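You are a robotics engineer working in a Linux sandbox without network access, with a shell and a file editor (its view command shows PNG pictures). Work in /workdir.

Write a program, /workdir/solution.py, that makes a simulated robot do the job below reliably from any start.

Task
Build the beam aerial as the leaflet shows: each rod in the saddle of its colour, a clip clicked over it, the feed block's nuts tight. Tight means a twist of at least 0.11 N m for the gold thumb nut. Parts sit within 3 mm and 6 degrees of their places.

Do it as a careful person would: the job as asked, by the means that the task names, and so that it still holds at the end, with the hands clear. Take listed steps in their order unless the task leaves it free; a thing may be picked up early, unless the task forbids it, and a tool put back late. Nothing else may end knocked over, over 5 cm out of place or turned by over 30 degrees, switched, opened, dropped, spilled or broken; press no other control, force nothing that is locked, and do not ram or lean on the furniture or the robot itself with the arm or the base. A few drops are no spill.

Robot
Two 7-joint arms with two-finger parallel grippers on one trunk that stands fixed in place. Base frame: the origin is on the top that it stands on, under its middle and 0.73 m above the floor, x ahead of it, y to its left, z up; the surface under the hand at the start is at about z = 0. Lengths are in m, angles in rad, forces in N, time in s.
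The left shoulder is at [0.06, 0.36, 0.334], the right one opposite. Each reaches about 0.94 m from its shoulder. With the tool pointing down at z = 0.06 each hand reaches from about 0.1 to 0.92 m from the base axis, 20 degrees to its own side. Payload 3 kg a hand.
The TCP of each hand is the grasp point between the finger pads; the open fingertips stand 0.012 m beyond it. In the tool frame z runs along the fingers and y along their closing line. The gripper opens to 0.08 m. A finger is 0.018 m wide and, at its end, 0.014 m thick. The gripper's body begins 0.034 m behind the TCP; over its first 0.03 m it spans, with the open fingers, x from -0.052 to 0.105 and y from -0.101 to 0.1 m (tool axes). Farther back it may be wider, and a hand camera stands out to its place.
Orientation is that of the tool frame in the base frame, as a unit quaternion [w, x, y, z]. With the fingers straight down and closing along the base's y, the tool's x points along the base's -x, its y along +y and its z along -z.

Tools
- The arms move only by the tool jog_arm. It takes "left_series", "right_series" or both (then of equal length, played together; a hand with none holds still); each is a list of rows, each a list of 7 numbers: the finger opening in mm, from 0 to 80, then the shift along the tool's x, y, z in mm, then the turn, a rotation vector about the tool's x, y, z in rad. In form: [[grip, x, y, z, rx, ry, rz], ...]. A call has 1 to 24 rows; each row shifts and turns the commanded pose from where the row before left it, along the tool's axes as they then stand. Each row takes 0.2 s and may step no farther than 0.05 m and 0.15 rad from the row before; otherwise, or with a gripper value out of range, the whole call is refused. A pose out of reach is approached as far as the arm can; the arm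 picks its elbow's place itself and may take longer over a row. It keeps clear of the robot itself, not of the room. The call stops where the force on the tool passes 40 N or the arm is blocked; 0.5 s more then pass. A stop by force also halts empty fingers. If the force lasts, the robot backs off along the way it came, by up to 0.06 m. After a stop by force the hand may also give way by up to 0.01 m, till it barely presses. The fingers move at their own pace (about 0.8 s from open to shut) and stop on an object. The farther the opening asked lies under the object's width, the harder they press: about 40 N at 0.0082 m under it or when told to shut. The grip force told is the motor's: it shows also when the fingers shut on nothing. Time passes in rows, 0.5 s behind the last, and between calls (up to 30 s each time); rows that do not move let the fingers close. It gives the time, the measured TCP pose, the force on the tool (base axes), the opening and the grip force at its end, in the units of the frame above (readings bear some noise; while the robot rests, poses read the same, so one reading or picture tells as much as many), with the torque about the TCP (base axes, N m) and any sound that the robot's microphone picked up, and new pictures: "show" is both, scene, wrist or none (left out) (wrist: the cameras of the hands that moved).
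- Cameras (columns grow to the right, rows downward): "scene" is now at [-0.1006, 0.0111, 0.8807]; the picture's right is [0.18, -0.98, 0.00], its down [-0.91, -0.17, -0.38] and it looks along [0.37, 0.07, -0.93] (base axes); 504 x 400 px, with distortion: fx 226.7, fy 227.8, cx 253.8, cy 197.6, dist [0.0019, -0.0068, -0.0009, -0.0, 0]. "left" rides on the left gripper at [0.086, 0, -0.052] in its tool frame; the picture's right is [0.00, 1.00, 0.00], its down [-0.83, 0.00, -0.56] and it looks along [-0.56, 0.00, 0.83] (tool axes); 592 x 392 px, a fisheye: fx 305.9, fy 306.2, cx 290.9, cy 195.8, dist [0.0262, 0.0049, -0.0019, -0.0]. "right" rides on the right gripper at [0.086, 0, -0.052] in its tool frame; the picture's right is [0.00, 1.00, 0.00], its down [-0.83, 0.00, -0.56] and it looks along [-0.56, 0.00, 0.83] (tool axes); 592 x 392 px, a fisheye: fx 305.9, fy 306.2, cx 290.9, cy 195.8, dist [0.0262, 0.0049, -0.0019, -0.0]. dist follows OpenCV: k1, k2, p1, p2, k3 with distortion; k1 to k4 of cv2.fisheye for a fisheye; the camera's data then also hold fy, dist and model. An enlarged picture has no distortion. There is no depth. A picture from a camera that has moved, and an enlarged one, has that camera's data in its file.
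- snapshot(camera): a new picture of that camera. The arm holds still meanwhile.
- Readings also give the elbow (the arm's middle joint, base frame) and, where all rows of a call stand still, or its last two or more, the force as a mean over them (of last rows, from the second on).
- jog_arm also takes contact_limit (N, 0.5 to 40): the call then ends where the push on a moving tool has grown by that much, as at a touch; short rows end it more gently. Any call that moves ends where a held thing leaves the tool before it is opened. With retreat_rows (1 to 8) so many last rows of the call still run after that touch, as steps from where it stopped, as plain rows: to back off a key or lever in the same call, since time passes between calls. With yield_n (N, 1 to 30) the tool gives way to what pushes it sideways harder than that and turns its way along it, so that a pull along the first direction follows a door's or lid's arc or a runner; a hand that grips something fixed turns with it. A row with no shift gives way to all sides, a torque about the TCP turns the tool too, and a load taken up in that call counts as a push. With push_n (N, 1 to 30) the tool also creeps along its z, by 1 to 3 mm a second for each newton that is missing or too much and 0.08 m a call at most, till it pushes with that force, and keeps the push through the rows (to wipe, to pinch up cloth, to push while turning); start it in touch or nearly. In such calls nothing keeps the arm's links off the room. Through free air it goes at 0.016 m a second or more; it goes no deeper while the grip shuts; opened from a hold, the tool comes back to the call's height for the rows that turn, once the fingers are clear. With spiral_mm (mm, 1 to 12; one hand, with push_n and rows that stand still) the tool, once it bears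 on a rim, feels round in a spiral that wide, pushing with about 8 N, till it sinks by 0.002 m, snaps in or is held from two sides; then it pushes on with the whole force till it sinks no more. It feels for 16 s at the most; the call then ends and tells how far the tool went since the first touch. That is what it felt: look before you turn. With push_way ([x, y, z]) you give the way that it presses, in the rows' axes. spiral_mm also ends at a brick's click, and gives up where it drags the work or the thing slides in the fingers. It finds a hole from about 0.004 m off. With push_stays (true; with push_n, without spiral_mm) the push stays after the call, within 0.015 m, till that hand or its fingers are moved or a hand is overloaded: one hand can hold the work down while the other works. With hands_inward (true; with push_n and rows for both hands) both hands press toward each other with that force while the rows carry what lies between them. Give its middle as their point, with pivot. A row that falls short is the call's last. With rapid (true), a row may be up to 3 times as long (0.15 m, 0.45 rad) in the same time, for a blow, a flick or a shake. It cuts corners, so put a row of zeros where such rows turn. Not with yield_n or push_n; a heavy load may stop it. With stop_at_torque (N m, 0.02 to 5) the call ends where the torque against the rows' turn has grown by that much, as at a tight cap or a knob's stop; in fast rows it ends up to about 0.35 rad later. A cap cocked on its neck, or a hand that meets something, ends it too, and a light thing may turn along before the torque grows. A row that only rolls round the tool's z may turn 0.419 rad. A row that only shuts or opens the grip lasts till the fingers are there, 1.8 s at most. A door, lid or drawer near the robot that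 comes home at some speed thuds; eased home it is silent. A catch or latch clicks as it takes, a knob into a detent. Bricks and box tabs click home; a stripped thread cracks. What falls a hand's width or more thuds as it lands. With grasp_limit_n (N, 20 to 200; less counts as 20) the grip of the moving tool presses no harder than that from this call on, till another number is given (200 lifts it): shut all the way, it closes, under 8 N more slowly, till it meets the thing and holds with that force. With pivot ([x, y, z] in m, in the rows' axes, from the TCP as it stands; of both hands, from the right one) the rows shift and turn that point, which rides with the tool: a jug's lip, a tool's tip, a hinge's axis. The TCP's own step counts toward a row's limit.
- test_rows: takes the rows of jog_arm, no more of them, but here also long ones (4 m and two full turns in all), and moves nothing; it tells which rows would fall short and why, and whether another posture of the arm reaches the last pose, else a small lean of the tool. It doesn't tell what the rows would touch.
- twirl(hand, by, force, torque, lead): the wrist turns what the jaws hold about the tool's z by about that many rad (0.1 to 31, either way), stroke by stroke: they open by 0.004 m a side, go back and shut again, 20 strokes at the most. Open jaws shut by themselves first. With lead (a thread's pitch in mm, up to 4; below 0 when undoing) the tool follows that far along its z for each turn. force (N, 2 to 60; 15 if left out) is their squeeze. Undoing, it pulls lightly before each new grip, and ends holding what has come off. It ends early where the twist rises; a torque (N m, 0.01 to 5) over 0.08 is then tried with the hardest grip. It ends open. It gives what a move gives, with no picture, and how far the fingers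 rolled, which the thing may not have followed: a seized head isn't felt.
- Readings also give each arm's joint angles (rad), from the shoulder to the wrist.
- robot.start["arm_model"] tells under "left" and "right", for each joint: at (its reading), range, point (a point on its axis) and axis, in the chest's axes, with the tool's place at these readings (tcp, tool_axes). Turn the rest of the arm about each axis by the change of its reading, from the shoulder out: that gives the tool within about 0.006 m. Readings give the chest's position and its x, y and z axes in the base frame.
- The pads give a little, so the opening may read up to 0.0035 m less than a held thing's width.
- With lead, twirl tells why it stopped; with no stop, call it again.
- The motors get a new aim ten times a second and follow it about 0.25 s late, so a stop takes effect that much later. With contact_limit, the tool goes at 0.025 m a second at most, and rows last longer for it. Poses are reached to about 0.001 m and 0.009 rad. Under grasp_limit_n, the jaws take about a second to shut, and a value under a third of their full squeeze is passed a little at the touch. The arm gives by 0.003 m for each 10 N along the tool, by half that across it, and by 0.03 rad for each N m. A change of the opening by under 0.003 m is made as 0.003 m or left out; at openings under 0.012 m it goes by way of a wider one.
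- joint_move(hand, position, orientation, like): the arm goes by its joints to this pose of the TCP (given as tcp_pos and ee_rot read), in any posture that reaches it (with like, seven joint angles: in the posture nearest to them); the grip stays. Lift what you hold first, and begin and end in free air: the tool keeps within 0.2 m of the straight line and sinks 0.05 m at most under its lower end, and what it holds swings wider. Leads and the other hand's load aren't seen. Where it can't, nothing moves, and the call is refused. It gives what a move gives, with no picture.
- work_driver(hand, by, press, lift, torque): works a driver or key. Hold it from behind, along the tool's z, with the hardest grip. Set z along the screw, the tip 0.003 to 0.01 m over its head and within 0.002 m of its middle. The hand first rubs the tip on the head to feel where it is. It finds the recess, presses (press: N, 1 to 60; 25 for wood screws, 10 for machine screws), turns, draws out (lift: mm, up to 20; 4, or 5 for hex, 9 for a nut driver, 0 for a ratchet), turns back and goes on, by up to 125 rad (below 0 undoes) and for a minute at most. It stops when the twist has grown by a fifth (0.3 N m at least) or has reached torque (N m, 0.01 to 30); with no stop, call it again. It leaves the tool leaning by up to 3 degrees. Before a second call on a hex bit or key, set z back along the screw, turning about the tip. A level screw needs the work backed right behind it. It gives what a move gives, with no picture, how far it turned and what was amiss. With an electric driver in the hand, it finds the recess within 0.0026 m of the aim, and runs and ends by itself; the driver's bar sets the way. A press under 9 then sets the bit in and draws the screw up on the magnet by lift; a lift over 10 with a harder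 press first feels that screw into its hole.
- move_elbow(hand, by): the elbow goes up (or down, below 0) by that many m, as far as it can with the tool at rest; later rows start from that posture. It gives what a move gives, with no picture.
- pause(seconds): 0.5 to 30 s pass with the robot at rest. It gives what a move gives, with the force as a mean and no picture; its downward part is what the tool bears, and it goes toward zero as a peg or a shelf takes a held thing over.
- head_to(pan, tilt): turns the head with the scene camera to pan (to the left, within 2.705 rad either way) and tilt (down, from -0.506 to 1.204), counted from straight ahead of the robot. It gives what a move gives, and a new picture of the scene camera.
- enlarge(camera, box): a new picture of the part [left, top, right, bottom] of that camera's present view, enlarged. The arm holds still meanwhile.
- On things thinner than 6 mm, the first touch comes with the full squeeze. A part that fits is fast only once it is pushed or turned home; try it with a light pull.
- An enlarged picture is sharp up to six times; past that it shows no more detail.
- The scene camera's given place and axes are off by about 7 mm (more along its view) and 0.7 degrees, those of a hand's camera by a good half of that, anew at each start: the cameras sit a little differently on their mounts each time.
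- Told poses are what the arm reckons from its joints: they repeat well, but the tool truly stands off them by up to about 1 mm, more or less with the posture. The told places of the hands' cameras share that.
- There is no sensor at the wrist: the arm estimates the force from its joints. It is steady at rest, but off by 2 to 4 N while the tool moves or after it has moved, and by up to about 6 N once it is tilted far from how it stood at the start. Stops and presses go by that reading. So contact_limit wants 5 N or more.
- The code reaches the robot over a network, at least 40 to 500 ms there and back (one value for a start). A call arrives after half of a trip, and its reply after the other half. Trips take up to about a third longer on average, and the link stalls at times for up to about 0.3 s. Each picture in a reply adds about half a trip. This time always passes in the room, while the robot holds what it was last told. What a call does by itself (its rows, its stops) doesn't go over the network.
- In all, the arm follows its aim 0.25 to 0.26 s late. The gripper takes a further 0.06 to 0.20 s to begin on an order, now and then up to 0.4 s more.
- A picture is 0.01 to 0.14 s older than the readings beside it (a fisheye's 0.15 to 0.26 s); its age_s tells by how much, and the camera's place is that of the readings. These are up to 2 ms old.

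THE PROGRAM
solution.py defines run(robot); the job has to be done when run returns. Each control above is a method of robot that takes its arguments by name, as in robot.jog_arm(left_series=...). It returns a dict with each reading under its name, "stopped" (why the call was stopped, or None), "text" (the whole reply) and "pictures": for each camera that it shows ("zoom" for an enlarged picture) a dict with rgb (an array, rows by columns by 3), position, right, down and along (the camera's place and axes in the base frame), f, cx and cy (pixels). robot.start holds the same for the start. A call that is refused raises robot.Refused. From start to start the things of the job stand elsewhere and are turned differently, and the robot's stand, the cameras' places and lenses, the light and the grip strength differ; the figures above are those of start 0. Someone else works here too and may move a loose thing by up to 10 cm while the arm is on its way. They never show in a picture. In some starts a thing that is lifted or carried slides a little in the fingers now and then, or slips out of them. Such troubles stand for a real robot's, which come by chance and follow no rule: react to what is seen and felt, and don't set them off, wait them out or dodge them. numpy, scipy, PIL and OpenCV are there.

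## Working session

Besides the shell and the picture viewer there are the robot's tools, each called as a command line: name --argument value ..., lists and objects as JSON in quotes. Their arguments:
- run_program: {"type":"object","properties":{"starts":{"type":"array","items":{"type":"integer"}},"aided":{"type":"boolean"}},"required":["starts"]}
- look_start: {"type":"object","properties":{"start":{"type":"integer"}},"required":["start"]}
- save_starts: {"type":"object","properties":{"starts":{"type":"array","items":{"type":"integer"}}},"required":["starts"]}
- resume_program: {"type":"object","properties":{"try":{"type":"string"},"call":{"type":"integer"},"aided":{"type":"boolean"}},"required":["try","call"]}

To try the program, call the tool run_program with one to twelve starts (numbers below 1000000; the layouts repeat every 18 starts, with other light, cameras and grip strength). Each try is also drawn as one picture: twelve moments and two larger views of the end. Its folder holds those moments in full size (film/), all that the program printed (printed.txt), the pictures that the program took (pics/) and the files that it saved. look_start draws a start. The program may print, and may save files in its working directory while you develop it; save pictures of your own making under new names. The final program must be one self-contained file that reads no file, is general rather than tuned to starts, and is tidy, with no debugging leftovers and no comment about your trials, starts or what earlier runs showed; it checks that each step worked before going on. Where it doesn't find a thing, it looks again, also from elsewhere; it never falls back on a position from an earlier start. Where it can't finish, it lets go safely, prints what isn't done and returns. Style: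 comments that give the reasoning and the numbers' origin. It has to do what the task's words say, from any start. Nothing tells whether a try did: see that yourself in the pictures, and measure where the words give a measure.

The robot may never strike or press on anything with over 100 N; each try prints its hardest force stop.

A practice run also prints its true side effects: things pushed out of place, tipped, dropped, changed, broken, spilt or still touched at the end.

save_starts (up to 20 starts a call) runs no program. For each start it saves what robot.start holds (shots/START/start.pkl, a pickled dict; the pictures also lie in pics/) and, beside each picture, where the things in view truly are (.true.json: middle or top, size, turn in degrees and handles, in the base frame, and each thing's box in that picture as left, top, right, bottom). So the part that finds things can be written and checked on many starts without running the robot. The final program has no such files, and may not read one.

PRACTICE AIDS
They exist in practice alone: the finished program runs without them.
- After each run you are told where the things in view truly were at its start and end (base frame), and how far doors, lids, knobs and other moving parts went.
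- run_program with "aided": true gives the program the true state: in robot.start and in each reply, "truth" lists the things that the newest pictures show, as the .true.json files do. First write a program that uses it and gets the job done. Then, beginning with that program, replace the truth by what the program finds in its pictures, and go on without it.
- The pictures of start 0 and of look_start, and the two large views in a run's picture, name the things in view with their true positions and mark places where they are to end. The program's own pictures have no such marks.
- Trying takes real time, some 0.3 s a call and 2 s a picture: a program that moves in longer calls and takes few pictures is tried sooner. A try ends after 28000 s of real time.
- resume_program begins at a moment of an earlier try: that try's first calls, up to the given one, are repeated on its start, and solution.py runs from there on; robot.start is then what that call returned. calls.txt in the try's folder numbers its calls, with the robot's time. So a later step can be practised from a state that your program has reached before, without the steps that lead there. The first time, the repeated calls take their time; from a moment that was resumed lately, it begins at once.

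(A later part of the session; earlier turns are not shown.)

View /workdir/tmp/e3.png

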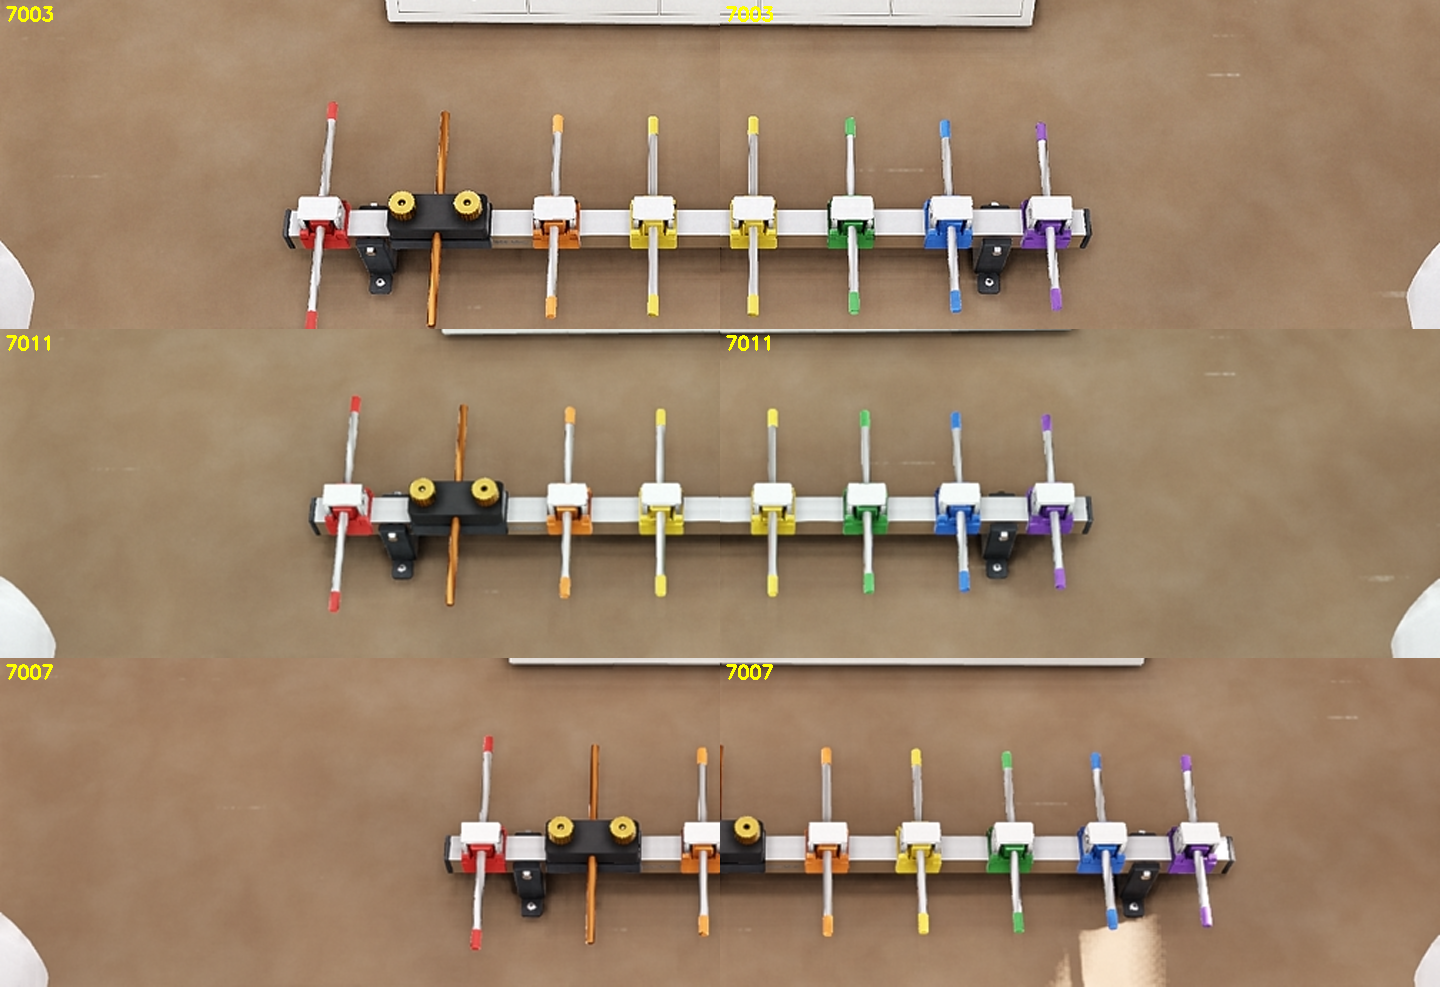

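```bash
cd /workdir; cmp solution.py runs/046_start7000/solution.py && echo same; for s in 7000 7005; do echo == $s; cat runs/046_start$s/printed.txt; grep -n -i -E "stop|force|block" runs/046_start$s/calls.txt | head; head -3 runs/046_start$s/calls.txt; done
```

```text
same
== 7000
clip on the red rod: the part slipped out of the fingers
clip on the red rod: the clip part isn't where it was seen
clip on the blue rod: the part slipped out of the fingers
The aerial is built.
1 3.2 s joint_move
2 5.1 s joint_move
3 8.3 s joint_move
== 7005
red rod: the part slipped out of the fingers
clip on the green rod: the part slipped out of the fingers
clip on the green rod: the part slipped out of the fingers
The aerial is built.
1 3.0 s joint_move
2 5.1 s joint_move
3 8.2 s joint_move
```

```bash
cd /workdir; grep -n -E "push_n|contact_limit|stopped" solution.py | head -50; ls src; cat tmp/z_log.py | head -60
```

```text
1111:        self.arrived, self.stopped = True, None  # how the last move ended
1263:        self.arrived = not reply["stopped"] and apart(self.tcp, T)[0] < 0.005
1267:            raise Setback(f"the {self.hand} arm was stopped: {reply['stopped']}")
1317:                self.go(self.aim @ shift(z=-back), step=0.01, contact_limit=10)
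1335:            if reply["stopped"]:
1338:        self.stopped = reply["stopped"]
1339:        self.arrived = not self.stopped and distance < 2.5 * MM and angle < 1.5 * DEG
1341:            self.aim = self.tcp  # Rows go on from where the arm stopped.
1347:        self.go(still=8, push_n=force, push_way=(-self.aim[2, :3]).tolist(), **more)
1349:        if not self.stopped:  # A stop has taken the push off already.
2490:        arm.go(*passed, step=0.012, contact_limit=TOUCH + 4)
2514:            arm.go(*steps[brisk:], step=0.012, contact_limit=TOUCH + 2)
2529:            self.failures += [(arm, grasp.tool)] * (1 if arm.stopped else 2)
2530:            if arm.stopped:
2549:            arm.go(low, out, step=0.01, contact_limit=TOUCH + 4)
2567:        if short > 6 * MM and not arm.stopped:
2570:            arm.go(shift(z=-12 * MM) @ arm.aim, step=1.2 * MM, contact_limit=TOUCH)
2622:            arm.go(shift(z=LOOK_LIFT[seat.kind]) @ goal, step=0.012, contact_limit=TOUCH + 2)
2641:                   step=2 * MM, contact_limit=TOUCH)
2674:                   contact_limit=TOUCH)
2701:                arm.go(shift(z=-arm.tcp[2, 3]) @ arm.aim, step=0.012, contact_limit=TOUCH)
a_head.py
b_shapes.py
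c_view.py
d_fit.py
e_match.py
g_chain.py
h_room.py
i_arm.py
j_plan.py
k_sight.py
m_job.py


import pickle, sys, time, traceback
np.set_printoptions(precision=4, suppress=True, linewidth=200)
class Logged:
    def __init__(s, robot):
        s._r, s.start, s.Refused, s.log, s.t = robot, robot.start, robot.Refused, [], 0
        s.out = open('out.txt', 'w'); s.cpu = time.process_time()
        s.log.append(('start', {}, s._strip(robot.start)))
    def _strip(s, r):
        r = dict(r)
        if 'pictures' in r: r['pictures'] = {c: {k: v for k, v in p.items() if k != 'rgb'} for c, p in r['pictures'].items()}
        return r
    def save(s): pickle.dump(s.log, open('log.pkl', 'wb')); s.out.flush()
    def __getattr__(s, name):
        def call(**kw):
            cpu = time.process_time() - s.cpu
            try: r = getattr(s._r, name)(**kw)
            except s.Refused as e:
                s.log.append((name, kw, 'REFUSED ' + str(e))); print('   REFUSED', name, str(e)[:150]); raise
            s.t = r.get('t', s.t); s.log.append((name, kw, dict(s._strip(r), cpu=cpu))); s.cpu = time.process_time()
            if len(s.log) % 50 == 0: s.save()
            extra = [l for l in r['text'].split('\n') if not l.startswith(('left', 'right', 't:', 'chest', 'head', 'stops so far'))]
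            if extra and name != 'enlarge': print('   .', name, ' | '.join(extra)[:260])
            return r
        return call
_run = run
def run(robot):
    global print
    robot = Logged(robot)
    import builtins
    def print(*a):
        if str(a[0]).startswith('Stopped'): a += (traceback.format_exc(),); builtins.print(a[0])
        builtins.print(f'[{len(robot.log) - 1} {robot.t:.0f}s]', *a, file=robot.out, flush=True)
    try: _run(robot)
    except Exception:
        print(traceback.format_exc()); builtins.print(traceback.format_exc()[-300:])
    finally:
        import resource; print('memory MB', resource.getrusage(0).ru_maxrss >> 10); robot.save()
```

run_program --starts '[8004,8005,8006,8007,8008,8009,8010,8011,8012,8013,8014,8015]'

```text
start 8004: the program ran to its end; ended at 1522 s after 595 calls; force stops 1, the hardest at 40 N; side effects: none; picture: runs/047_start8004/film.png
truly, at the start (base frame, m): red aerial rod middle [0.141, 0.133, 0.007], turned 152.0 degrees; orange aerial rod middle [0.248, -0.447, 0.007], turned -14.0 degrees; yellow aerial rod middle [0.226, -0.007, 0.007], turned 4.0 degrees; green aerial rod middle [0.363, 0.297, 0.007], turned 90.0 degrees; blue aerial rod middle [0.453, -0.363, 0.007], turned 45.0 degrees; purple aerial rod middle [0.333, 0.217, 0.007], turned -110.0 degrees; black feed block middle [0.405, 0.053, 0.007], turned 151.0 degrees; white saddle clip middle [0.435, -0.085, 0.008], turned -8.0 degrees; white saddle clip middle [0.143, -0.111, 0.008], turned -177.0 degrees; white saddle clip middle [0.235, -0.21, 0.008], turned -122.0 degrees; white saddle clip middle [0.383, -0.1, 0.008], turned 154.0 degrees; white saddle clip middle [0.241, -0.131, 0.008], turned 110.0 degrees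; white saddle clip middle [0.239, -0.297, 0.008], turned 177.0 degrees; gold thumb nut middle [0.147, 0.0, 0.007], turned -56.0 degrees; gold thumb nut middle [0.457, -0.276, 0.007], turned 109.0 degrees; aerial leaflet middle [0.616, 0.008, 0.133], turned -91.0 degrees
truly, at the end (base frame, m): red aerial rod middle [0.33, 0.185, 0.061], turned 90.0 degrees; orange aerial rod middle [0.33, 0.025, 0.061], turned 90.0 degrees; yellow aerial rod middle [0.33, -0.042, 0.061], turned 90.0 degrees; green aerial rod middle [0.33, -0.109, 0.061], turned 90.0 degrees; blue aerial rod middle [0.33, -0.176, 0.061], turned 90.0 degrees; purple aerial rod middle [0.33, -0.243, 0.061], turned 90.0 degrees; black feed block middle [0.33, 0.105, 0.059], turned 90.0 degrees; white saddle clip middle [0.33, -0.042, 0.062], turned 90.0 degrees; white saddle clip middle [0.33, -0.243, 0.062], turned -90.0 degrees; white saddle clip middle [0.33, -0.176, 0.062], turned 90.0 degrees; white saddle clip middle [0.33, 0.185, 0.062], turned 90.0 degrees; white saddle clip middle [0.33, -0.109, 0.062], turned 90.0 degrees; white saddle clip middle [0.33, 0.025, 0.062], turned 90.0 degrees; gold thumb nut middle [0.33, 0.083, 0.072], turned -45.0 degrees; gold thumb nut middle [0.33, 0.127, 0.072], turned 176.0 degrees
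feed block: the jaws didn't shut on the part as they should
feed block: the clip part isn't where it was seen
The aerial is built.

start 8005: the program ran to its end; ended at 1324 s after 559 calls; force stops 0; side effects: none; picture: runs/047_start8005/film.png
truly, at the start (base frame, m): red aerial rod middle [0.537, 0.372, 0.007], turned -140.0 degrees; orange aerial rod middle [0.144, -0.111, 0.007], turned 40.0 degrees; yellow aerial rod middle [0.22, -0.215, 0.007], turned 154.0 degrees; green aerial rod middle [0.512, 0.522, 0.007], turned -131.0 degrees; blue aerial rod middle [0.022, 0.156, 0.007], turned -37.0 degrees; purple aerial rod middle [0.536, 0.153, 0.007], turned -164.0 degrees; black feed block middle [0.337, -0.022, 0.007], turned -44.0 degrees; white saddle clip middle [0.675, 0.376, 0.008], turned -35.0 degrees; white saddle clip middle [0.31, 0.177, 0.008], turned 63.0 degrees; white saddle clip middle [0.446, 0.147, 0.008], turned -44.0 degrees; white saddle clip middle [0.359, 0.201, 0.008], turned -120.0 degrees; white saddle clip middle [0.039, -0.136, 0.008], turned 3.0 degrees; white saddle clip middle [0.242, -0.101, 0.008], turned 145.0 degrees; gold thumb nut middle [0.165, 0.233, 0.007], turned 13.0 degrees; gold thumb nut middle [0.453, -0.034, 0.007], turned -30.0 degrees; aerial leaflet middle [0.563, -0.111, 0.133], turned -135.0 degrees
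truly, at the end (base frame, m): red aerial rod middle [0.506, 0.251, 0.061], turned -135.0 degrees; orange aerial rod middle [0.392, 0.138, 0.061], turned -135.0 degrees; yellow aerial rod middle [0.345, 0.091, 0.061], turned -135.0 degrees; green aerial rod middle [0.298, 0.043, 0.061], turned -135.0 degrees; blue aerial rod middle [0.25, -0.005, 0.061], turned -135.0 degrees; purple aerial rod middle [0.203, -0.051, 0.061], turned -135.0 degrees; black feed block middle [0.449, 0.195, 0.059], turned 44.0 degrees; white saddle clip middle [0.298, 0.043, 0.062], turned -135.0 degrees; white saddle clip middle [0.392, 0.138, 0.062], turned -135.0 degrees; white saddle clip middle [0.506, 0.251, 0.062], turned 45.0 degrees; white saddle clip middle [0.345, 0.09, 0.062], turned -135.0 degrees; white saddle clip middle [0.203, -0.052, 0.062], turned -135.0 degrees; white saddle clip middle [0.25, -0.004, 0.062], turned 45.0 degrees; gold thumb nut middle [0.433, 0.179, 0.072], turned 43.0 degrees; gold thumb nut middle [0.465, 0.21, 0.072], turned -69.0 degrees
blue rod: no way for the right arm
The aerial is built.

start 8006: the program ran to its end; ended at 1248 s after 562 calls; force stops 0; side effects: none; picture: runs/047_start8006/film.png
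truly, at the start (base frame, m): red aerial rod middle [0.365, 0.233, 0.007], turned -87.0 degrees; orange aerial rod middle [0.257, -0.454, 0.007], turned 84.0 degrees; yellow aerial rod middle [0.533, -0.449, 0.007], turned 61.0 degrees; green aerial rod middle [0.354, 0.381, 0.007], turned -21.0 degrees; blue aerial rod middle [0.26, -0.113, 0.007], turned 39.0 degrees; purple aerial rod middle [0.248, 0.118, 0.007], turned 36.0 degrees; black feed block middle [0.45, 0.101, 0.007], turned -150.0 degrees; white saddle clip middle [0.481, -0.116, 0.008], turned -105.0 degrees; white saddle clip middle [0.335, 0.177, 0.008], turned -60.0 degrees; white saddle clip middle [0.188, -0.262, 0.008], turned 161.0 degrees; white saddle clip middle [0.195, -0.314, 0.008], turned 153.0 degrees; white saddle clip middle [0.341, -0.053, 0.008], turned 9.0 degrees; white saddle clip middle [0.3, -0.236, 0.008], turned -179.0 degrees; gold thumb nut middle [0.443, -0.336, 0.007], turned -119.0 degrees; gold thumb nut middle [0.513, -0.198, 0.007], turned -150.0 degrees; aerial leaflet middle [0.646, -0.056, 0.133], turned -92.0 degrees
truly, at the end (base frame, m): red aerial rod middle [0.38, 0.135, 0.061], turned -90.0 degrees; orange aerial rod middle [0.38, -0.025, 0.061], turned 90.0 degrees; yellow aerial rod middle [0.38, -0.092, 0.061], turned 90.0 degrees; green aerial rod middle [0.38, -0.159, 0.061], turned -90.0 degrees; blue aerial rod middle [0.38, -0.226, 0.061], turned 90.0 degrees; purple aerial rod middle [0.38, -0.293, 0.061], turned 90.0 degrees; black feed block middle [0.381, 0.055, 0.059], turned -90.0 degrees; white saddle clip middle [0.38, -0.226, 0.062], turned 90.0 degrees; white saddle clip middle [0.38, -0.293, 0.062], turned -90.0 degrees; white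 saddle clip middle [0.38, -0.025, 0.062], turned 90.0 degrees; white saddle clip middle [0.38, -0.092, 0.062], turned -90.0 degrees; white saddle clip middle [0.38, 0.135, 0.062], turned 90.0 degrees; white saddle clip middle [0.38, -0.159, 0.062], turned 90.0 degrees; gold thumb nut middle [0.38, 0.033, 0.072], turned -115.0 degrees; gold thumb nut middle [0.38, 0.077, 0.072], turned -170.0 degrees
The aerial is built.

start 8007: the program ran to its end; ended at 1268 s after 537 calls; force stops 0; side effects: none; picture: runs/047_start8007/film.png
truly, at the start (base frame, m): red aerial rod middle [0.415, 0.122, 0.007], turned 1.0 degrees; orange aerial rod middle [0.317, -0.367, 0.007], turned -180.0 degrees; yellow aerial rod middle [0.441, -0.276, 0.007], turned -179.0 degrees; green aerial rod middle [0.351, 0.357, 0.007], turned 130.0 degrees; purple aerial rod middle [0.317, 0.146, 0.007], turned -71.0 degrees; black feed block middle [0.46, -0.096, 0.007], turned 26.0 degrees; white saddle clip middle [0.333, -0.198, 0.008], turned 177.0 degrees; white saddle clip middle [0.494, 0.049, 0.008], turned -116.0 degrees; white saddle clip middle [0.359, -0.479, 0.008], turned 106.0 degrees; white saddle clip middle [0.297, -0.054, 0.008], turned 109.0 degrees; gold thumb nut middle [0.513, -0.48, 0.007], turned 12.0 degrees; gold thumb nut middle [0.592, -0.573, 0.007], turned 31.0 degrees; aerial leaflet middle [0.677, -0.18, 0.133], turned -90.0 degrees; masking tape middle [0.68, 0.32, 0.013], turned -90.0 degrees
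truly, at the end (base frame, m): red aerial rod middle [0.38, 0.035, 0.061], turned -90.0 degrees; orange aerial rod middle [0.38, -0.125, 0.061], turned -90.0 degrees; yellow aerial rod middle [0.38, -0.192, 0.061], turned -90.0 degrees; green aerial rod middle [0.38, -0.259, 0.061], turned 90.0 degrees; blue aerial rod middle [0.38, -0.326, 0.061], turned 90.0 degrees; purple aerial rod middle [0.38, -0.393, 0.061], turned -90.0 degrees; black feed block middle [0.379, -0.044, 0.059], turned 90.0 degrees; white saddle clip middle [0.38, 0.035, 0.062], turned -90.0 degrees; white saddle clip middle [0.38, -0.125, 0.062], turned -90.0 degrees; white saddle clip middle [0.38, -0.393, 0.062], turned -90.0 degrees; white saddle clip middle [0.38, -0.326, 0.062], turned 90.0 degrees; white saddle clip middle [0.38, -0.192, 0.062], turned 90.0 degrees; white saddle clip middle [0.38, -0.259, 0.062], turned -90.0 degrees
The aerial is built.

start 8008: the program ran to its end; ended at 1529 s after 576 calls; force stops 0; side effects: none; picture: runs/047_start8008/film.png
truly, at the start (base frame, m): red aerial rod middle [0.469, 0.399, 0.007], turned 60.0 degrees; orange aerial rod middle [0.214, -0.422, 0.007], turned -170.0 degrees; yellow aerial rod middle [0.477, -0.378, 0.007], turned -173.0 degrees; green aerial rod middle [0.414, 0.038, 0.007], turned 126.0 degrees; blue aerial rod middle [0.388, -0.349, 0.007], turned -136.0 degrees; purple aerial rod middle [0.469, 0.218, 0.007], turned 146.0 degrees; black feed block middle [0.362, -0.14, 0.007], turned -99.0 degrees; white saddle clip middle [0.303, 0.232, 0.008], turned 5.0 degrees; white saddle clip middle [0.226, 0.211, 0.008], turned 73.0 degrees; white saddle clip middle [0.035, -0.195,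 0.008], turned -56.0 degrees; white saddle clip middle [0.187, 0.152, 0.008], turned 135.0 degrees; white saddle clip middle [0.249, -0.122, 0.008], turned 91.0 degrees; white saddle clip middle [0.405, -0.468, 0.008], turned 59.0 degrees; gold thumb nut middle [0.155, -0.241, 0.007], turned 136.0 degrees; gold thumb nut middle [0.481, -0.169, 0.007], turned 92.0 degrees; aerial leaflet middle [0.627, -0.08, 0.133], turned -90.0 degrees
truly, at the end (base frame, m): red aerial rod middle [0.33, 0.135, 0.061], turned 90.0 degrees; orange aerial rod middle [0.33, -0.025, 0.061], turned -90.0 degrees; yellow aerial rod middle [0.33, -0.092, 0.061], turned -90.0 degrees; green aerial rod middle [0.33, -0.159, 0.061], turned -89.0 degrees; blue aerial rod middle [0.33, -0.225, 0.061], turned -90.0 degrees; purple aerial rod middle [0.331, -0.293, 0.061], turned 90.0 degrees; black feed block middle [0.331, 0.055, 0.059], turned -90.0 degrees; white saddle clip middle [0.33, -0.293, 0.062], turned -90.0 degrees; white saddle clip middle [0.33, -0.226, 0.062], turned -90.0 degrees; white saddle clip middle [0.33, -0.159, 0.062], turned -90.0 degrees; white saddle clip middle [0.33, -0.092, 0.062], turned 90.0 degrees; white saddle clip middle [0.33, -0.025, 0.062], turned 90.0 degrees; white saddle clip middle [0.33, 0.135, 0.062], turned 90.0 degrees; gold thumb nut middle [0.33, 0.033, 0.072], turned 43.0 degrees; gold thumb nut middle [0.33, 0.077, 0.072], turned 108.0 degrees
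clip on the purple rod: the part slipped out of the fingers
The aerial is built.

start 8009: the program ran to its end; ended at 1501 s after 635 calls; force stops 0; side effects: none; picture: runs/047_start8009/film.png
truly, at the start (base frame, m): red aerial rod middle [0.419, -0.044, 0.007], turned 7.0 degrees; orange aerial rod middle [0.457, -0.215, 0.007], turned 142.0 degrees; yellow aerial rod middle [0.258, -0.512, 0.007], turned -55.0 degrees; green aerial rod middle [0.551, 0.252, 0.007], turned -163.0 degrees; blue aerial rod middle [0.502, -0.386, 0.007], turned -13.0 degrees; purple aerial rod middle [0.19, 0.252, 0.007], turned 110.0 degrees; black feed block middle [0.525, -0.05, 0.007], turned 0.0 degrees; white saddle clip middle [0.285, -0.209, 0.008], turned -145.0 degrees; white saddle clip middle [0.309, -0.397, 0.008], turned -22.0 degrees; white saddle clip middle [0.191, -0.239, 0.008], turned 16.0 degrees; white saddle clip middle [0.278, -0.063, 0.008], turned 101.0 degrees; white saddle clip middle [0.324, -0.086, 0.008], turned -110.0 degrees; gold thumb nut middle [0.447, -0.372, 0.007], turned 34.0 degrees; gold thumb nut middle [0.579, -0.435, 0.007], turned -171.0 degrees; aerial leaflet middle [0.677, -0.08, 0.133], turned -90.0 degrees; tape measure middle [0.69, -0.56, 0.033], turned -120.0 degrees
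truly, at the end (base frame, m): red aerial rod middle [0.38, 0.135, 0.061], turned 90.0 degrees; orange aerial rod middle [0.38, -0.025, 0.061], turned 90.0 degrees; yellow aerial rod middle [0.38, -0.092, 0.061], turned 90.0 degrees; green aerial rod middle [0.38, -0.159, 0.061], turned -90.0 degrees; blue aerial rod middle [0.38, -0.226, 0.061], turned 90.0 degrees; purple aerial rod middle [0.38, -0.293, 0.061], turned 90.0 degrees; black feed block middle [0.381, 0.056, 0.059], turned 90.0 degrees; white saddle clip middle [0.38, 0.135, 0.062], turned -90.0 degrees; white saddle clip middle [0.38, -0.226, 0.062], turned 90.0 degrees; white saddle clip middle [0.38, -0.159, 0.062], turned -90.0 degrees; white saddle clip middle [0.38, -0.092, 0.062], turned -90.0 degrees; white saddle clip middle [0.38, -0.293, 0.062], turned 90.0 degrees; white saddle clip middle [0.38, -0.025, 0.062], turned -90.0 degrees; gold thumb nut middle [0.38, 0.077, 0.072], turned 100.0 degrees
clip on the blue rod: no way back for the right arm
clip on the purple rod: the jaws didn't shut on the part as they should
clip on the purple rod: the clip part isn't where it was seen
The aerial is built.

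start 8010: the program ran to its end; ended at 1409 s after 561 calls; force stops 0; side effects: none; picture: runs/047_start8010/film.png
truly, at the start (base frame, m): red aerial rod middle [0.312, 0.351, 0.007], turned 81.0 degrees; orange aerial rod middle [0.364, -0.305, 0.007], turned -81.0 degrees; yellow aerial rod middle [0.112, -0.225, 0.007], turned 120.0 degrees; green aerial rod middle [0.412, 0.516, 0.007], turned -46.0 degrees; blue aerial rod middle [0.201, -0.074, 0.007], turned 104.0 degrees; purple aerial rod middle [0.336, 0.187, 0.007], turned -174.0 degrees; black feed block middle [0.436, 0.117, 0.007], turned -23.0 degrees; white saddle clip middle [0.452, 0.314, 0.008], turned -174.0 degrees; white saddle clip middle [0.355, -0.019, 0.008], turned -165.0 degrees; white saddle clip middle [0.227, 0.127, 0.008], turned -116.0 degrees; white saddle clip middle [0.504, -0.056, 0.008], turned -102.0 degrees; white saddle clip middle [0.267, -0.224, 0.008], turned -121.0 degrees; white saddle clip middle [0.266, -0.014, 0.008], turned -164.0 degrees; gold thumb nut middle [0.347, -0.065, 0.007], turned 148.0 degrees; gold thumb nut middle [0.246, 0.064, 0.007], turned 4.0 degrees; aerial leaflet middle [0.648, 0.03, 0.133], turned -92.0 degrees
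truly, at the end (base frame, m): red aerial rod middle [0.38, 0.235, 0.061], turned 90.0 degrees; orange aerial rod middle [0.38, 0.075, 0.061], turned -90.0 degrees; yellow aerial rod middle [0.38, 0.008, 0.061], turned 90.0 degrees; green aerial rod middle [0.38, -0.059, 0.061], turned -90.0 degrees; blue aerial rod middle [0.38, -0.126, 0.061], turned 90.0 degrees; purple aerial rod middle [0.38, -0.193, 0.061], turned -91.0 degrees; black feed block middle [0.38, 0.155, 0.059], turned -90.0 degrees; white saddle clip middle [0.38, 0.235, 0.062], turned 90.0 degrees; white saddle clip middle [0.38, -0.193, 0.062], turned -90.0 degrees; white saddle clip middle [0.38, -0.126, 0.062], turned 90.0 degrees; white saddle clip middle [0.38, -0.059, 0.062], turned 90.0 degrees; white saddle clip middle [0.38, 0.075, 0.062], turned -90.0 degrees; white saddle clip middle [0.38, 0.008, 0.062], turned -90.0 degrees; gold thumb nut middle [0.38, 0.133, 0.072], turned 136.0 degrees; gold thumb nut middle [0.38, 0.177, 0.072], turned -17.0 degrees
feed block: the jaws didn't shut on the part as they should
feed block: the nut part isn't where it was seen
clip on the yellow rod: no way for the right arm
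The aerial is built.

start 8011: the program ran to its end; ended at 1280 s after 552 calls; force stops 1, the hardest at 40 N; side effects: none; picture: runs/047_start8011/film.png
truly, at the start (base frame, m): red aerial rod middle [0.403, 0.484, 0.007], turned 82.0 degrees; orange aerial rod middle [0.34, -0.334, 0.007], turned 91.0 degrees; yellow aerial rod middle [0.213, -0.208, 0.007], turned 89.0 degrees; green aerial rod middle [0.309, 0.418, 0.007], turned 82.0 degrees; blue aerial rod middle [0.45, -0.224, 0.007], turned -23.0 degrees; purple aerial rod middle [0.183, 0.291, 0.007], turned -93.0 degrees; black feed block middle [0.469, 0.134, 0.007], turned -4.0 degrees; white saddle clip middle [0.241, -0.27, 0.008], turned 60.0 degrees; white saddle clip middle [0.367, 0.164, 0.008], turned -25.0 degrees; white saddle clip middle [0.42, -0.002, 0.008], turned 99.0 degrees; white saddle clip middle [0.209, -0.005, 0.008], turned 125.0 degrees; white saddle clip middle [0.306, -0.282, 0.008], turned 55.0 degrees; gold thumb nut middle [0.434, -0.062, 0.007], turned -151.0 degrees; gold thumb nut middle [0.272, 0.039, 0.007], turned -31.0 degrees; aerial leaflet middle [0.623, 0.003, 0.133], turned -91.0 degrees; masking tape middle [0.63, 0.52, 0.013], turned -90.0 degrees
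truly, at the end (base frame, m): red aerial rod middle [0.33, 0.235, 0.061], turned 90.0 degrees; orange aerial rod middle [0.33, 0.075, 0.061], turned 90.0 degrees; yellow aerial rod middle [0.33, 0.008, 0.061], turned 90.0 degrees; green aerial rod middle [0.33, -0.059, 0.061], turned 92.0 degrees; blue aerial rod middle [0.331, -0.126, 0.061], turned -90.0 degrees; purple aerial rod middle [0.33, -0.193, 0.061], turned -90.0 degrees; black feed block middle [0.33, 0.155, 0.059], turned -90.0 degrees; white saddle clip middle [0.33, -0.126, 0.062], turned -90.0 degrees; white saddle clip middle [0.33, 0.008, 0.062], turned -90.0 degrees; white saddle clip middle [0.33, 0.235, 0.062], turned 90.0 degrees; white saddle clip middle [0.33, -0.059, 0.062], turned 90.0 degrees; white saddle clip middle [0.33, -0.193, 0.062], turned 90.0 degrees; white saddle clip middle [0.33, 0.075, 0.062], turned 90.0 degrees; gold thumb nut middle [0.33, 0.133, 0.072], turned -143.0 degrees; gold thumb nut middle [0.33, 0.177, 0.072], turned -53.0 degrees
purple rod: the jaws didn't shut on the part as they should
purple rod: the purple part isn't where it was seen
The aerial is built.

start 8012: the program ran to its end; ended at 2057 s after 950 calls; force stops 0; side effects: none; picture: runs/047_start8012/film.png
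truly, at the start (base frame, m): red aerial rod middle [0.288, 0.298, 0.007], turned -80.0 degrees; orange aerial rod middle [0.448, -0.408, 0.007], turned -87.0 degrees; yellow aerial rod middle [0.347, -0.406, 0.007], turned 179.0 degrees; green aerial rod middle [0.215, 0.023, 0.007], turned 95.0 degrees; blue aerial rod middle [0.321, -0.189, 0.007], turned -159.0 degrees; purple aerial rod middle [0.293, 0.18, 0.007], turned -137.0 degrees; black feed block middle [0.464, 0.053, 0.007], turned -91.0 degrees; white saddle clip middle [0.421, -0.118, 0.008], turned -111.0 degrees; white saddle clip middle [0.135, -0.259, 0.008], turned -124.0 degrees; white saddle clip middle [0.199, -0.203, 0.008], turned 51.0 degrees; white saddle clip middle [0.53, -0.308, 0.008], turned 10.0 degrees; white saddle clip middle [0.273, -0.29, 0.008], turned -102.0 degrees; gold thumb nut middle [0.343, -0.557, 0.007], turned -8.0 degrees; aerial leaflet middle [0.667, -0.076, 0.133], turned -92.0 degrees; tape measure middle [0.69, -0.56, 0.033], turned -120.0 degrees
truly, at the end (base frame, m): red aerial rod middle [0.38, 0.135, 0.061], turned -90.0 degrees; orange aerial rod middle [0.38, -0.025, 0.061], turned -90.0 degrees; yellow aerial rod middle [0.38, -0.092, 0.061], turned -90.0 degrees; green aerial rod middle [0.38, -0.159, 0.061], turned 90.0 degrees; blue aerial rod middle [0.38, -0.226, 0.061], turned 89.0 degrees; purple aerial rod middle [0.38, -0.293, 0.061], turned 90.0 degrees; black feed block middle [0.38, 0.054, 0.059], turned -91.0 degrees; white saddle clip middle [0.38, 0.135, 0.062], turned -90.0 degrees; white saddle clip middle [0.38, -0.159, 0.062], turned -90.0 degrees; white saddle clip middle [0.38, -0.025, 0.062], turned -90.0 degrees; white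 saddle clip middle [0.38, -0.293, 0.062], turned 90.0 degrees; white saddle clip middle [0.38, -0.092, 0.062], turned 90.0 degrees; white saddle clip middle [0.38, -0.226, 0.062], turned -90.0 degrees; gold thumb nut middle [0.38, 0.033, 0.072], turned 124.0 degrees; gold thumb nut middle [0.38, 0.077, 0.072], turned 58.0 degrees
feed block: the part slipped out of the fingers
feed block: the jaws didn't shut on the part as they should
feed block: the clip part isn't where it was seen
feed block: the part slipped out of the fingers
thumb nut 1: the part slipped out of the fingers
thumb nut 2: seen from close by, the part lies too awkwardly
thumb nut 2: the nut part isn't where it was seen
thumb nut 2: neither hand can get at the part
thumb nut 2: neither hand can get at the part
thumb nut 2: neither hand can get at the part
thumb nut 2: neither hand can get at the part
thumb nut 2: the part isn't to be found
clip on the purple rod: the part slipped out of the fingers
The aerial is built.

start 8013: the program ran to its end; ended at 1374 s after 611 calls; force stops 0; side effects: none; picture: runs/047_start8013/film.png
truly, at the start (base frame, m): red aerial rod middle [0.268, -0.103, 0.007], turned 13.0 degrees; orange aerial rod middle [0.394, -0.511, 0.007], turned -91.0 degrees; yellow aerial rod middle [0.246, -0.624, 0.007], turned 16.0 degrees; green aerial rod middle [0.473, 0.323, 0.007], turned -169.0 degrees; blue aerial rod middle [0.265, -0.246, 0.007], turned 92.0 degrees; purple aerial rod middle [0.526, 0.164, 0.007], turned 175.0 degrees; black feed block middle [0.425, -0.056, 0.007], turned 5.0 degrees; white saddle clip middle [0.347, -0.077, 0.008], turned 30.0 degrees; white saddle clip middle [0.31, 0.109, 0.008], turned 156.0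 degrees; white saddle clip middle [0.112, -0.09, 0.008], turned 152.0 degrees; white saddle clip middle [0.416, 0.089, 0.008], turned -153.0 degrees; white saddle clip middle [0.273, 0.046, 0.008], turned 133.0 degrees; white saddle clip middle [0.323, -0.153, 0.008], turned 90.0 degrees; gold thumb nut middle [0.396, -0.459, 0.007], turned 16.0 degrees; gold thumb nut middle [0.225, -0.3, 0.007], turned 106.0 degrees; aerial leaflet middle [0.667, -0.231, 0.133], turned -89.0 degrees
truly, at the end (base frame, m): red aerial rod middle [0.38, 0.035, 0.061], turned -90.0 degrees; orange aerial rod middle [0.38, -0.125, 0.061], turned 90.0 degrees; yellow aerial rod middle [0.38, -0.192, 0.061], turned 90.0 degrees; green aerial rod middle [0.381, -0.259, 0.061], turned 90.0 degrees; blue aerial rod middle [0.38, -0.326, 0.061], turned 90.0 degrees; purple aerial rod middle [0.38, -0.393, 0.061], turned 90.0 degrees; black feed block middle [0.381, -0.045, 0.059], turned -90.0 degrees; white saddle clip middle [0.38, -0.259, 0.062], turned 90.0 degrees; white saddle clip middle [0.38, -0.125, 0.062], turned 90.0 degrees; white saddle clip middle [0.38, -0.326, 0.062], turned -90.0 degrees; white saddle clip middle [0.38, 0.035, 0.062], turned -90.0 degrees; white saddle clip middle [0.38, -0.393, 0.062], turned 90.0 degrees; white saddle clip middle [0.38, -0.192, 0.062], turned -90.0 degrees; gold thumb nut middle [0.38, -0.023, 0.072], turned 93.0 degrees; gold thumb nut middle [0.38, -0.067, 0.072], turned -178.0 degrees
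feed block: the jaws didn't shut on the part as they should
feed block: the clip part isn't where it was seen
thumb nut 1: the part slipped out of the fingers
thumb nut 2: the part slipped out of the fingers
clip on the orange rod: the part slipped out of the fingers
The aerial is built.

start 8014: the program ran to its end; ended at 1300 s after 594 calls; force stops 0; side effects: none; picture: runs/047_start8014/film.png
truly, at the start (base frame, m): red aerial rod middle [0.37, 0.4, 0.007], turned -71.0 degrees; orange aerial rod middle [0.116, -0.134, 0.007], turned -6.0 degrees; yellow aerial rod middle [0.208, -0.194, 0.007], turned 151.0 degrees; green aerial rod middle [0.179, 0.187, 0.007], turned -80.0 degrees; blue aerial rod middle [0.276, -0.338, 0.007], turned -62.0 degrees; purple aerial rod middle [0.306, 0.224, 0.007], turned -27.0 degrees; black feed block middle [0.439, -0.058, 0.007], turned 166.0 degrees; white saddle clip middle [0.513, 0.075, 0.008], turned -85.0 degrees; white saddle clip middle [0.226, -0.025, 0.008], turned 146.0 degrees; white saddle clip middle [0.396, 0.312, 0.008], turned 115.0 degrees; white saddle clip middle [0.344, 0.074, 0.008], turned 28.0 degrees; white saddle clip middle [0.236, 0.036, 0.008], turned 132.0 degrees; white saddle clip middle [0.368, -0.252, 0.008], turned -177.0 degrees; gold thumb nut middle [0.312, -0.034, 0.007], turned -111.0 degrees; gold thumb nut middle [0.287, -0.164, 0.007], turned 8.0 degrees; aerial leaflet middle [0.677, 0.02, 0.133], turned -90.0 degrees
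truly, at the end (base frame, m): red aerial rod middle [0.38, 0.235, 0.061], turned -90.0 degrees; orange aerial rod middle [0.38, 0.075, 0.061], turned 90.0 degrees; yellow aerial rod middle [0.38, 0.008, 0.061], turned 90.0 degrees; green aerial rod middle [0.38, -0.059, 0.061], turned -90.0 degrees; blue aerial rod middle [0.38, -0.126, 0.061], turned -90.0 degrees; purple aerial rod middle [0.38, -0.193, 0.061], turned 92.0 degrees; black feed block middle [0.38, 0.156, 0.059], turned -90.0 degrees; white saddle clip middle [0.38, 0.075, 0.062], turned -90.0 degrees; white saddle clip middle [0.38, -0.059, 0.062], turned 90.0 degrees; white saddle clip middle [0.38, -0.193, 0.062], turned 90.0 degrees; white saddle clip middle [0.38, 0.235, 0.062], turned 90.0 degrees; white saddle clip middle [0.38, 0.008, 0.062], turned 90.0 degrees; white saddle clip middle [0.38, -0.126, 0.062], turned -90.0 degrees; gold thumb nut middle [0.38, 0.133, 0.072], turned 57.0 degrees; gold thumb nut middle [0.38, 0.177, 0.072], turned -13.0 degrees
feed block: the part slipped out of the fingers
thumb nut 1: the jaws didn't shut on the part as they should
thumb nut 1: the nut part isn't where it was seen
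purple rod: the part sits badly in the fingers
The aerial is built.

start 8015: the program ran to its end; ended at 1280 s after 532 calls; force stops 0; side effects: none; picture: runs/047_start8015/film.png
truly, at the start (base frame, m): red aerial rod middle [0.497, 0.278, 0.007], turned -148.0 degrees; orange aerial rod middle [0.452, -0.437, 0.007], turned -62.0 degrees; yellow aerial rod middle [0.381, -0.566, 0.007], turned -121.0 degrees; green aerial rod middle [0.329, 0.302, 0.007], turned 45.0 degrees; blue aerial rod middle [0.206, -0.474, 0.007], turned 159.0 degrees; purple aerial rod middle [0.292, 0.093, 0.007], turned 167.0 degrees; black feed block middle [0.438, -0.069, 0.007], turned -2.0 degrees; white saddle clip middle [0.138, 0.058, 0.008], turned -74.0 degrees; white saddle clip middle [0.121, -0.129, 0.008], turned 134.0 degrees; white saddle clip middle [0.253, -0.323, 0.008], turned 70.0 degrees; white saddle clip middle [0.535, -0.076, 0.008], turned 139.0 degrees; white saddle clip middle [0.449, -0.221, 0.008], turned 0.0 degrees; white saddle clip middle [0.288, -0.263, 0.008], turned -120.0 degrees; gold thumb nut middle [0.319, -0.057, 0.007], turned 6.0 degrees; aerial leaflet middle [0.677, -0.08, 0.133], turned -90.0 degrees
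truly, at the end (base frame, m): red aerial rod middle [0.38, 0.135, 0.061], turned -90.0 degrees; orange aerial rod middle [0.38, -0.025, 0.061], turned -90.0 degrees; yellow aerial rod middle [0.38, -0.092, 0.061], turned -90.0 degrees; green aerial rod middle [0.38, -0.159, 0.061], turned 91.0 degrees; blue aerial rod middle [0.38, -0.226, 0.061], turned -90.0 degrees; purple aerial rod middle [0.38, -0.293, 0.061], turned 90.0 degrees; black feed block middle [0.38, 0.056, 0.059], turned 90.0 degrees; white saddle clip middle [0.38, -0.293, 0.062], turned -90.0 degrees; white saddle clip middle [0.38, -0.226, 0.062], turned 90.0 degrees; white saddle clip middle [0.38, -0.159, 0.062], turned 90.0 degrees; white saddle clip middle [0.38, -0.092, 0.062], turned 90.0 degrees; white saddle clip middle [0.38, -0.025, 0.062], turned -90.0 degrees; white saddle clip middle [0.38, 0.135, 0.062], turned -90.0 degrees; gold thumb nut middle [0.38, 0.077, 0.072], turned -17.0 degrees; gold thumb nut middle [0.38, 0.033, 0.072], turned 10.0 degrees
The aerial is built.
```

```bash
cd /workdir; cmp solution.py runs/047_start8012/solution.py && echo same; python3 - <<'E'
import cv2,numpy as np,glob
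rows=[]
for s in (8007,8009,8012):
    z=sorted(glob.glob(f'runs/047_start{s}/pics/*_zoom.png'),key=lambda p:int(p.split('/')[-1].split('_')[0]))[-8:]
    r=[]
    for k in (2,4):
        im=cv2.imread(z[k])
        h=im.shape[0]; im=im[int(h*.42):]
        im=cv2.resize(im,None,fx=720/im.shape[1],fy=720/im.shape[1],interpolation=cv2.INTER_CUBIC)
        cv2.putText(im,str(s),(5,20),0,0.6,(0,255,255),2); r.append(im)
    rows.append(np.hstack(r))
cv2.imwrite('tmp/e3.png',np.vstack(rows))
E
grep -n -E "twirl" runs/047_start8012/calls.txt
```

```text
same
164:164 330.0 s twirl
166:166 367.4 s twirl
168:168 397.2 s twirl
170:170 434.2 s twirl
172:172 470.0 s twirl
542:542 1267.0 s twirl
544:544 1304.6 s twirl
546:546 1341.3 s twirl
548:548 1371.1 s twirl
550:550 1406.4 s twirl
```

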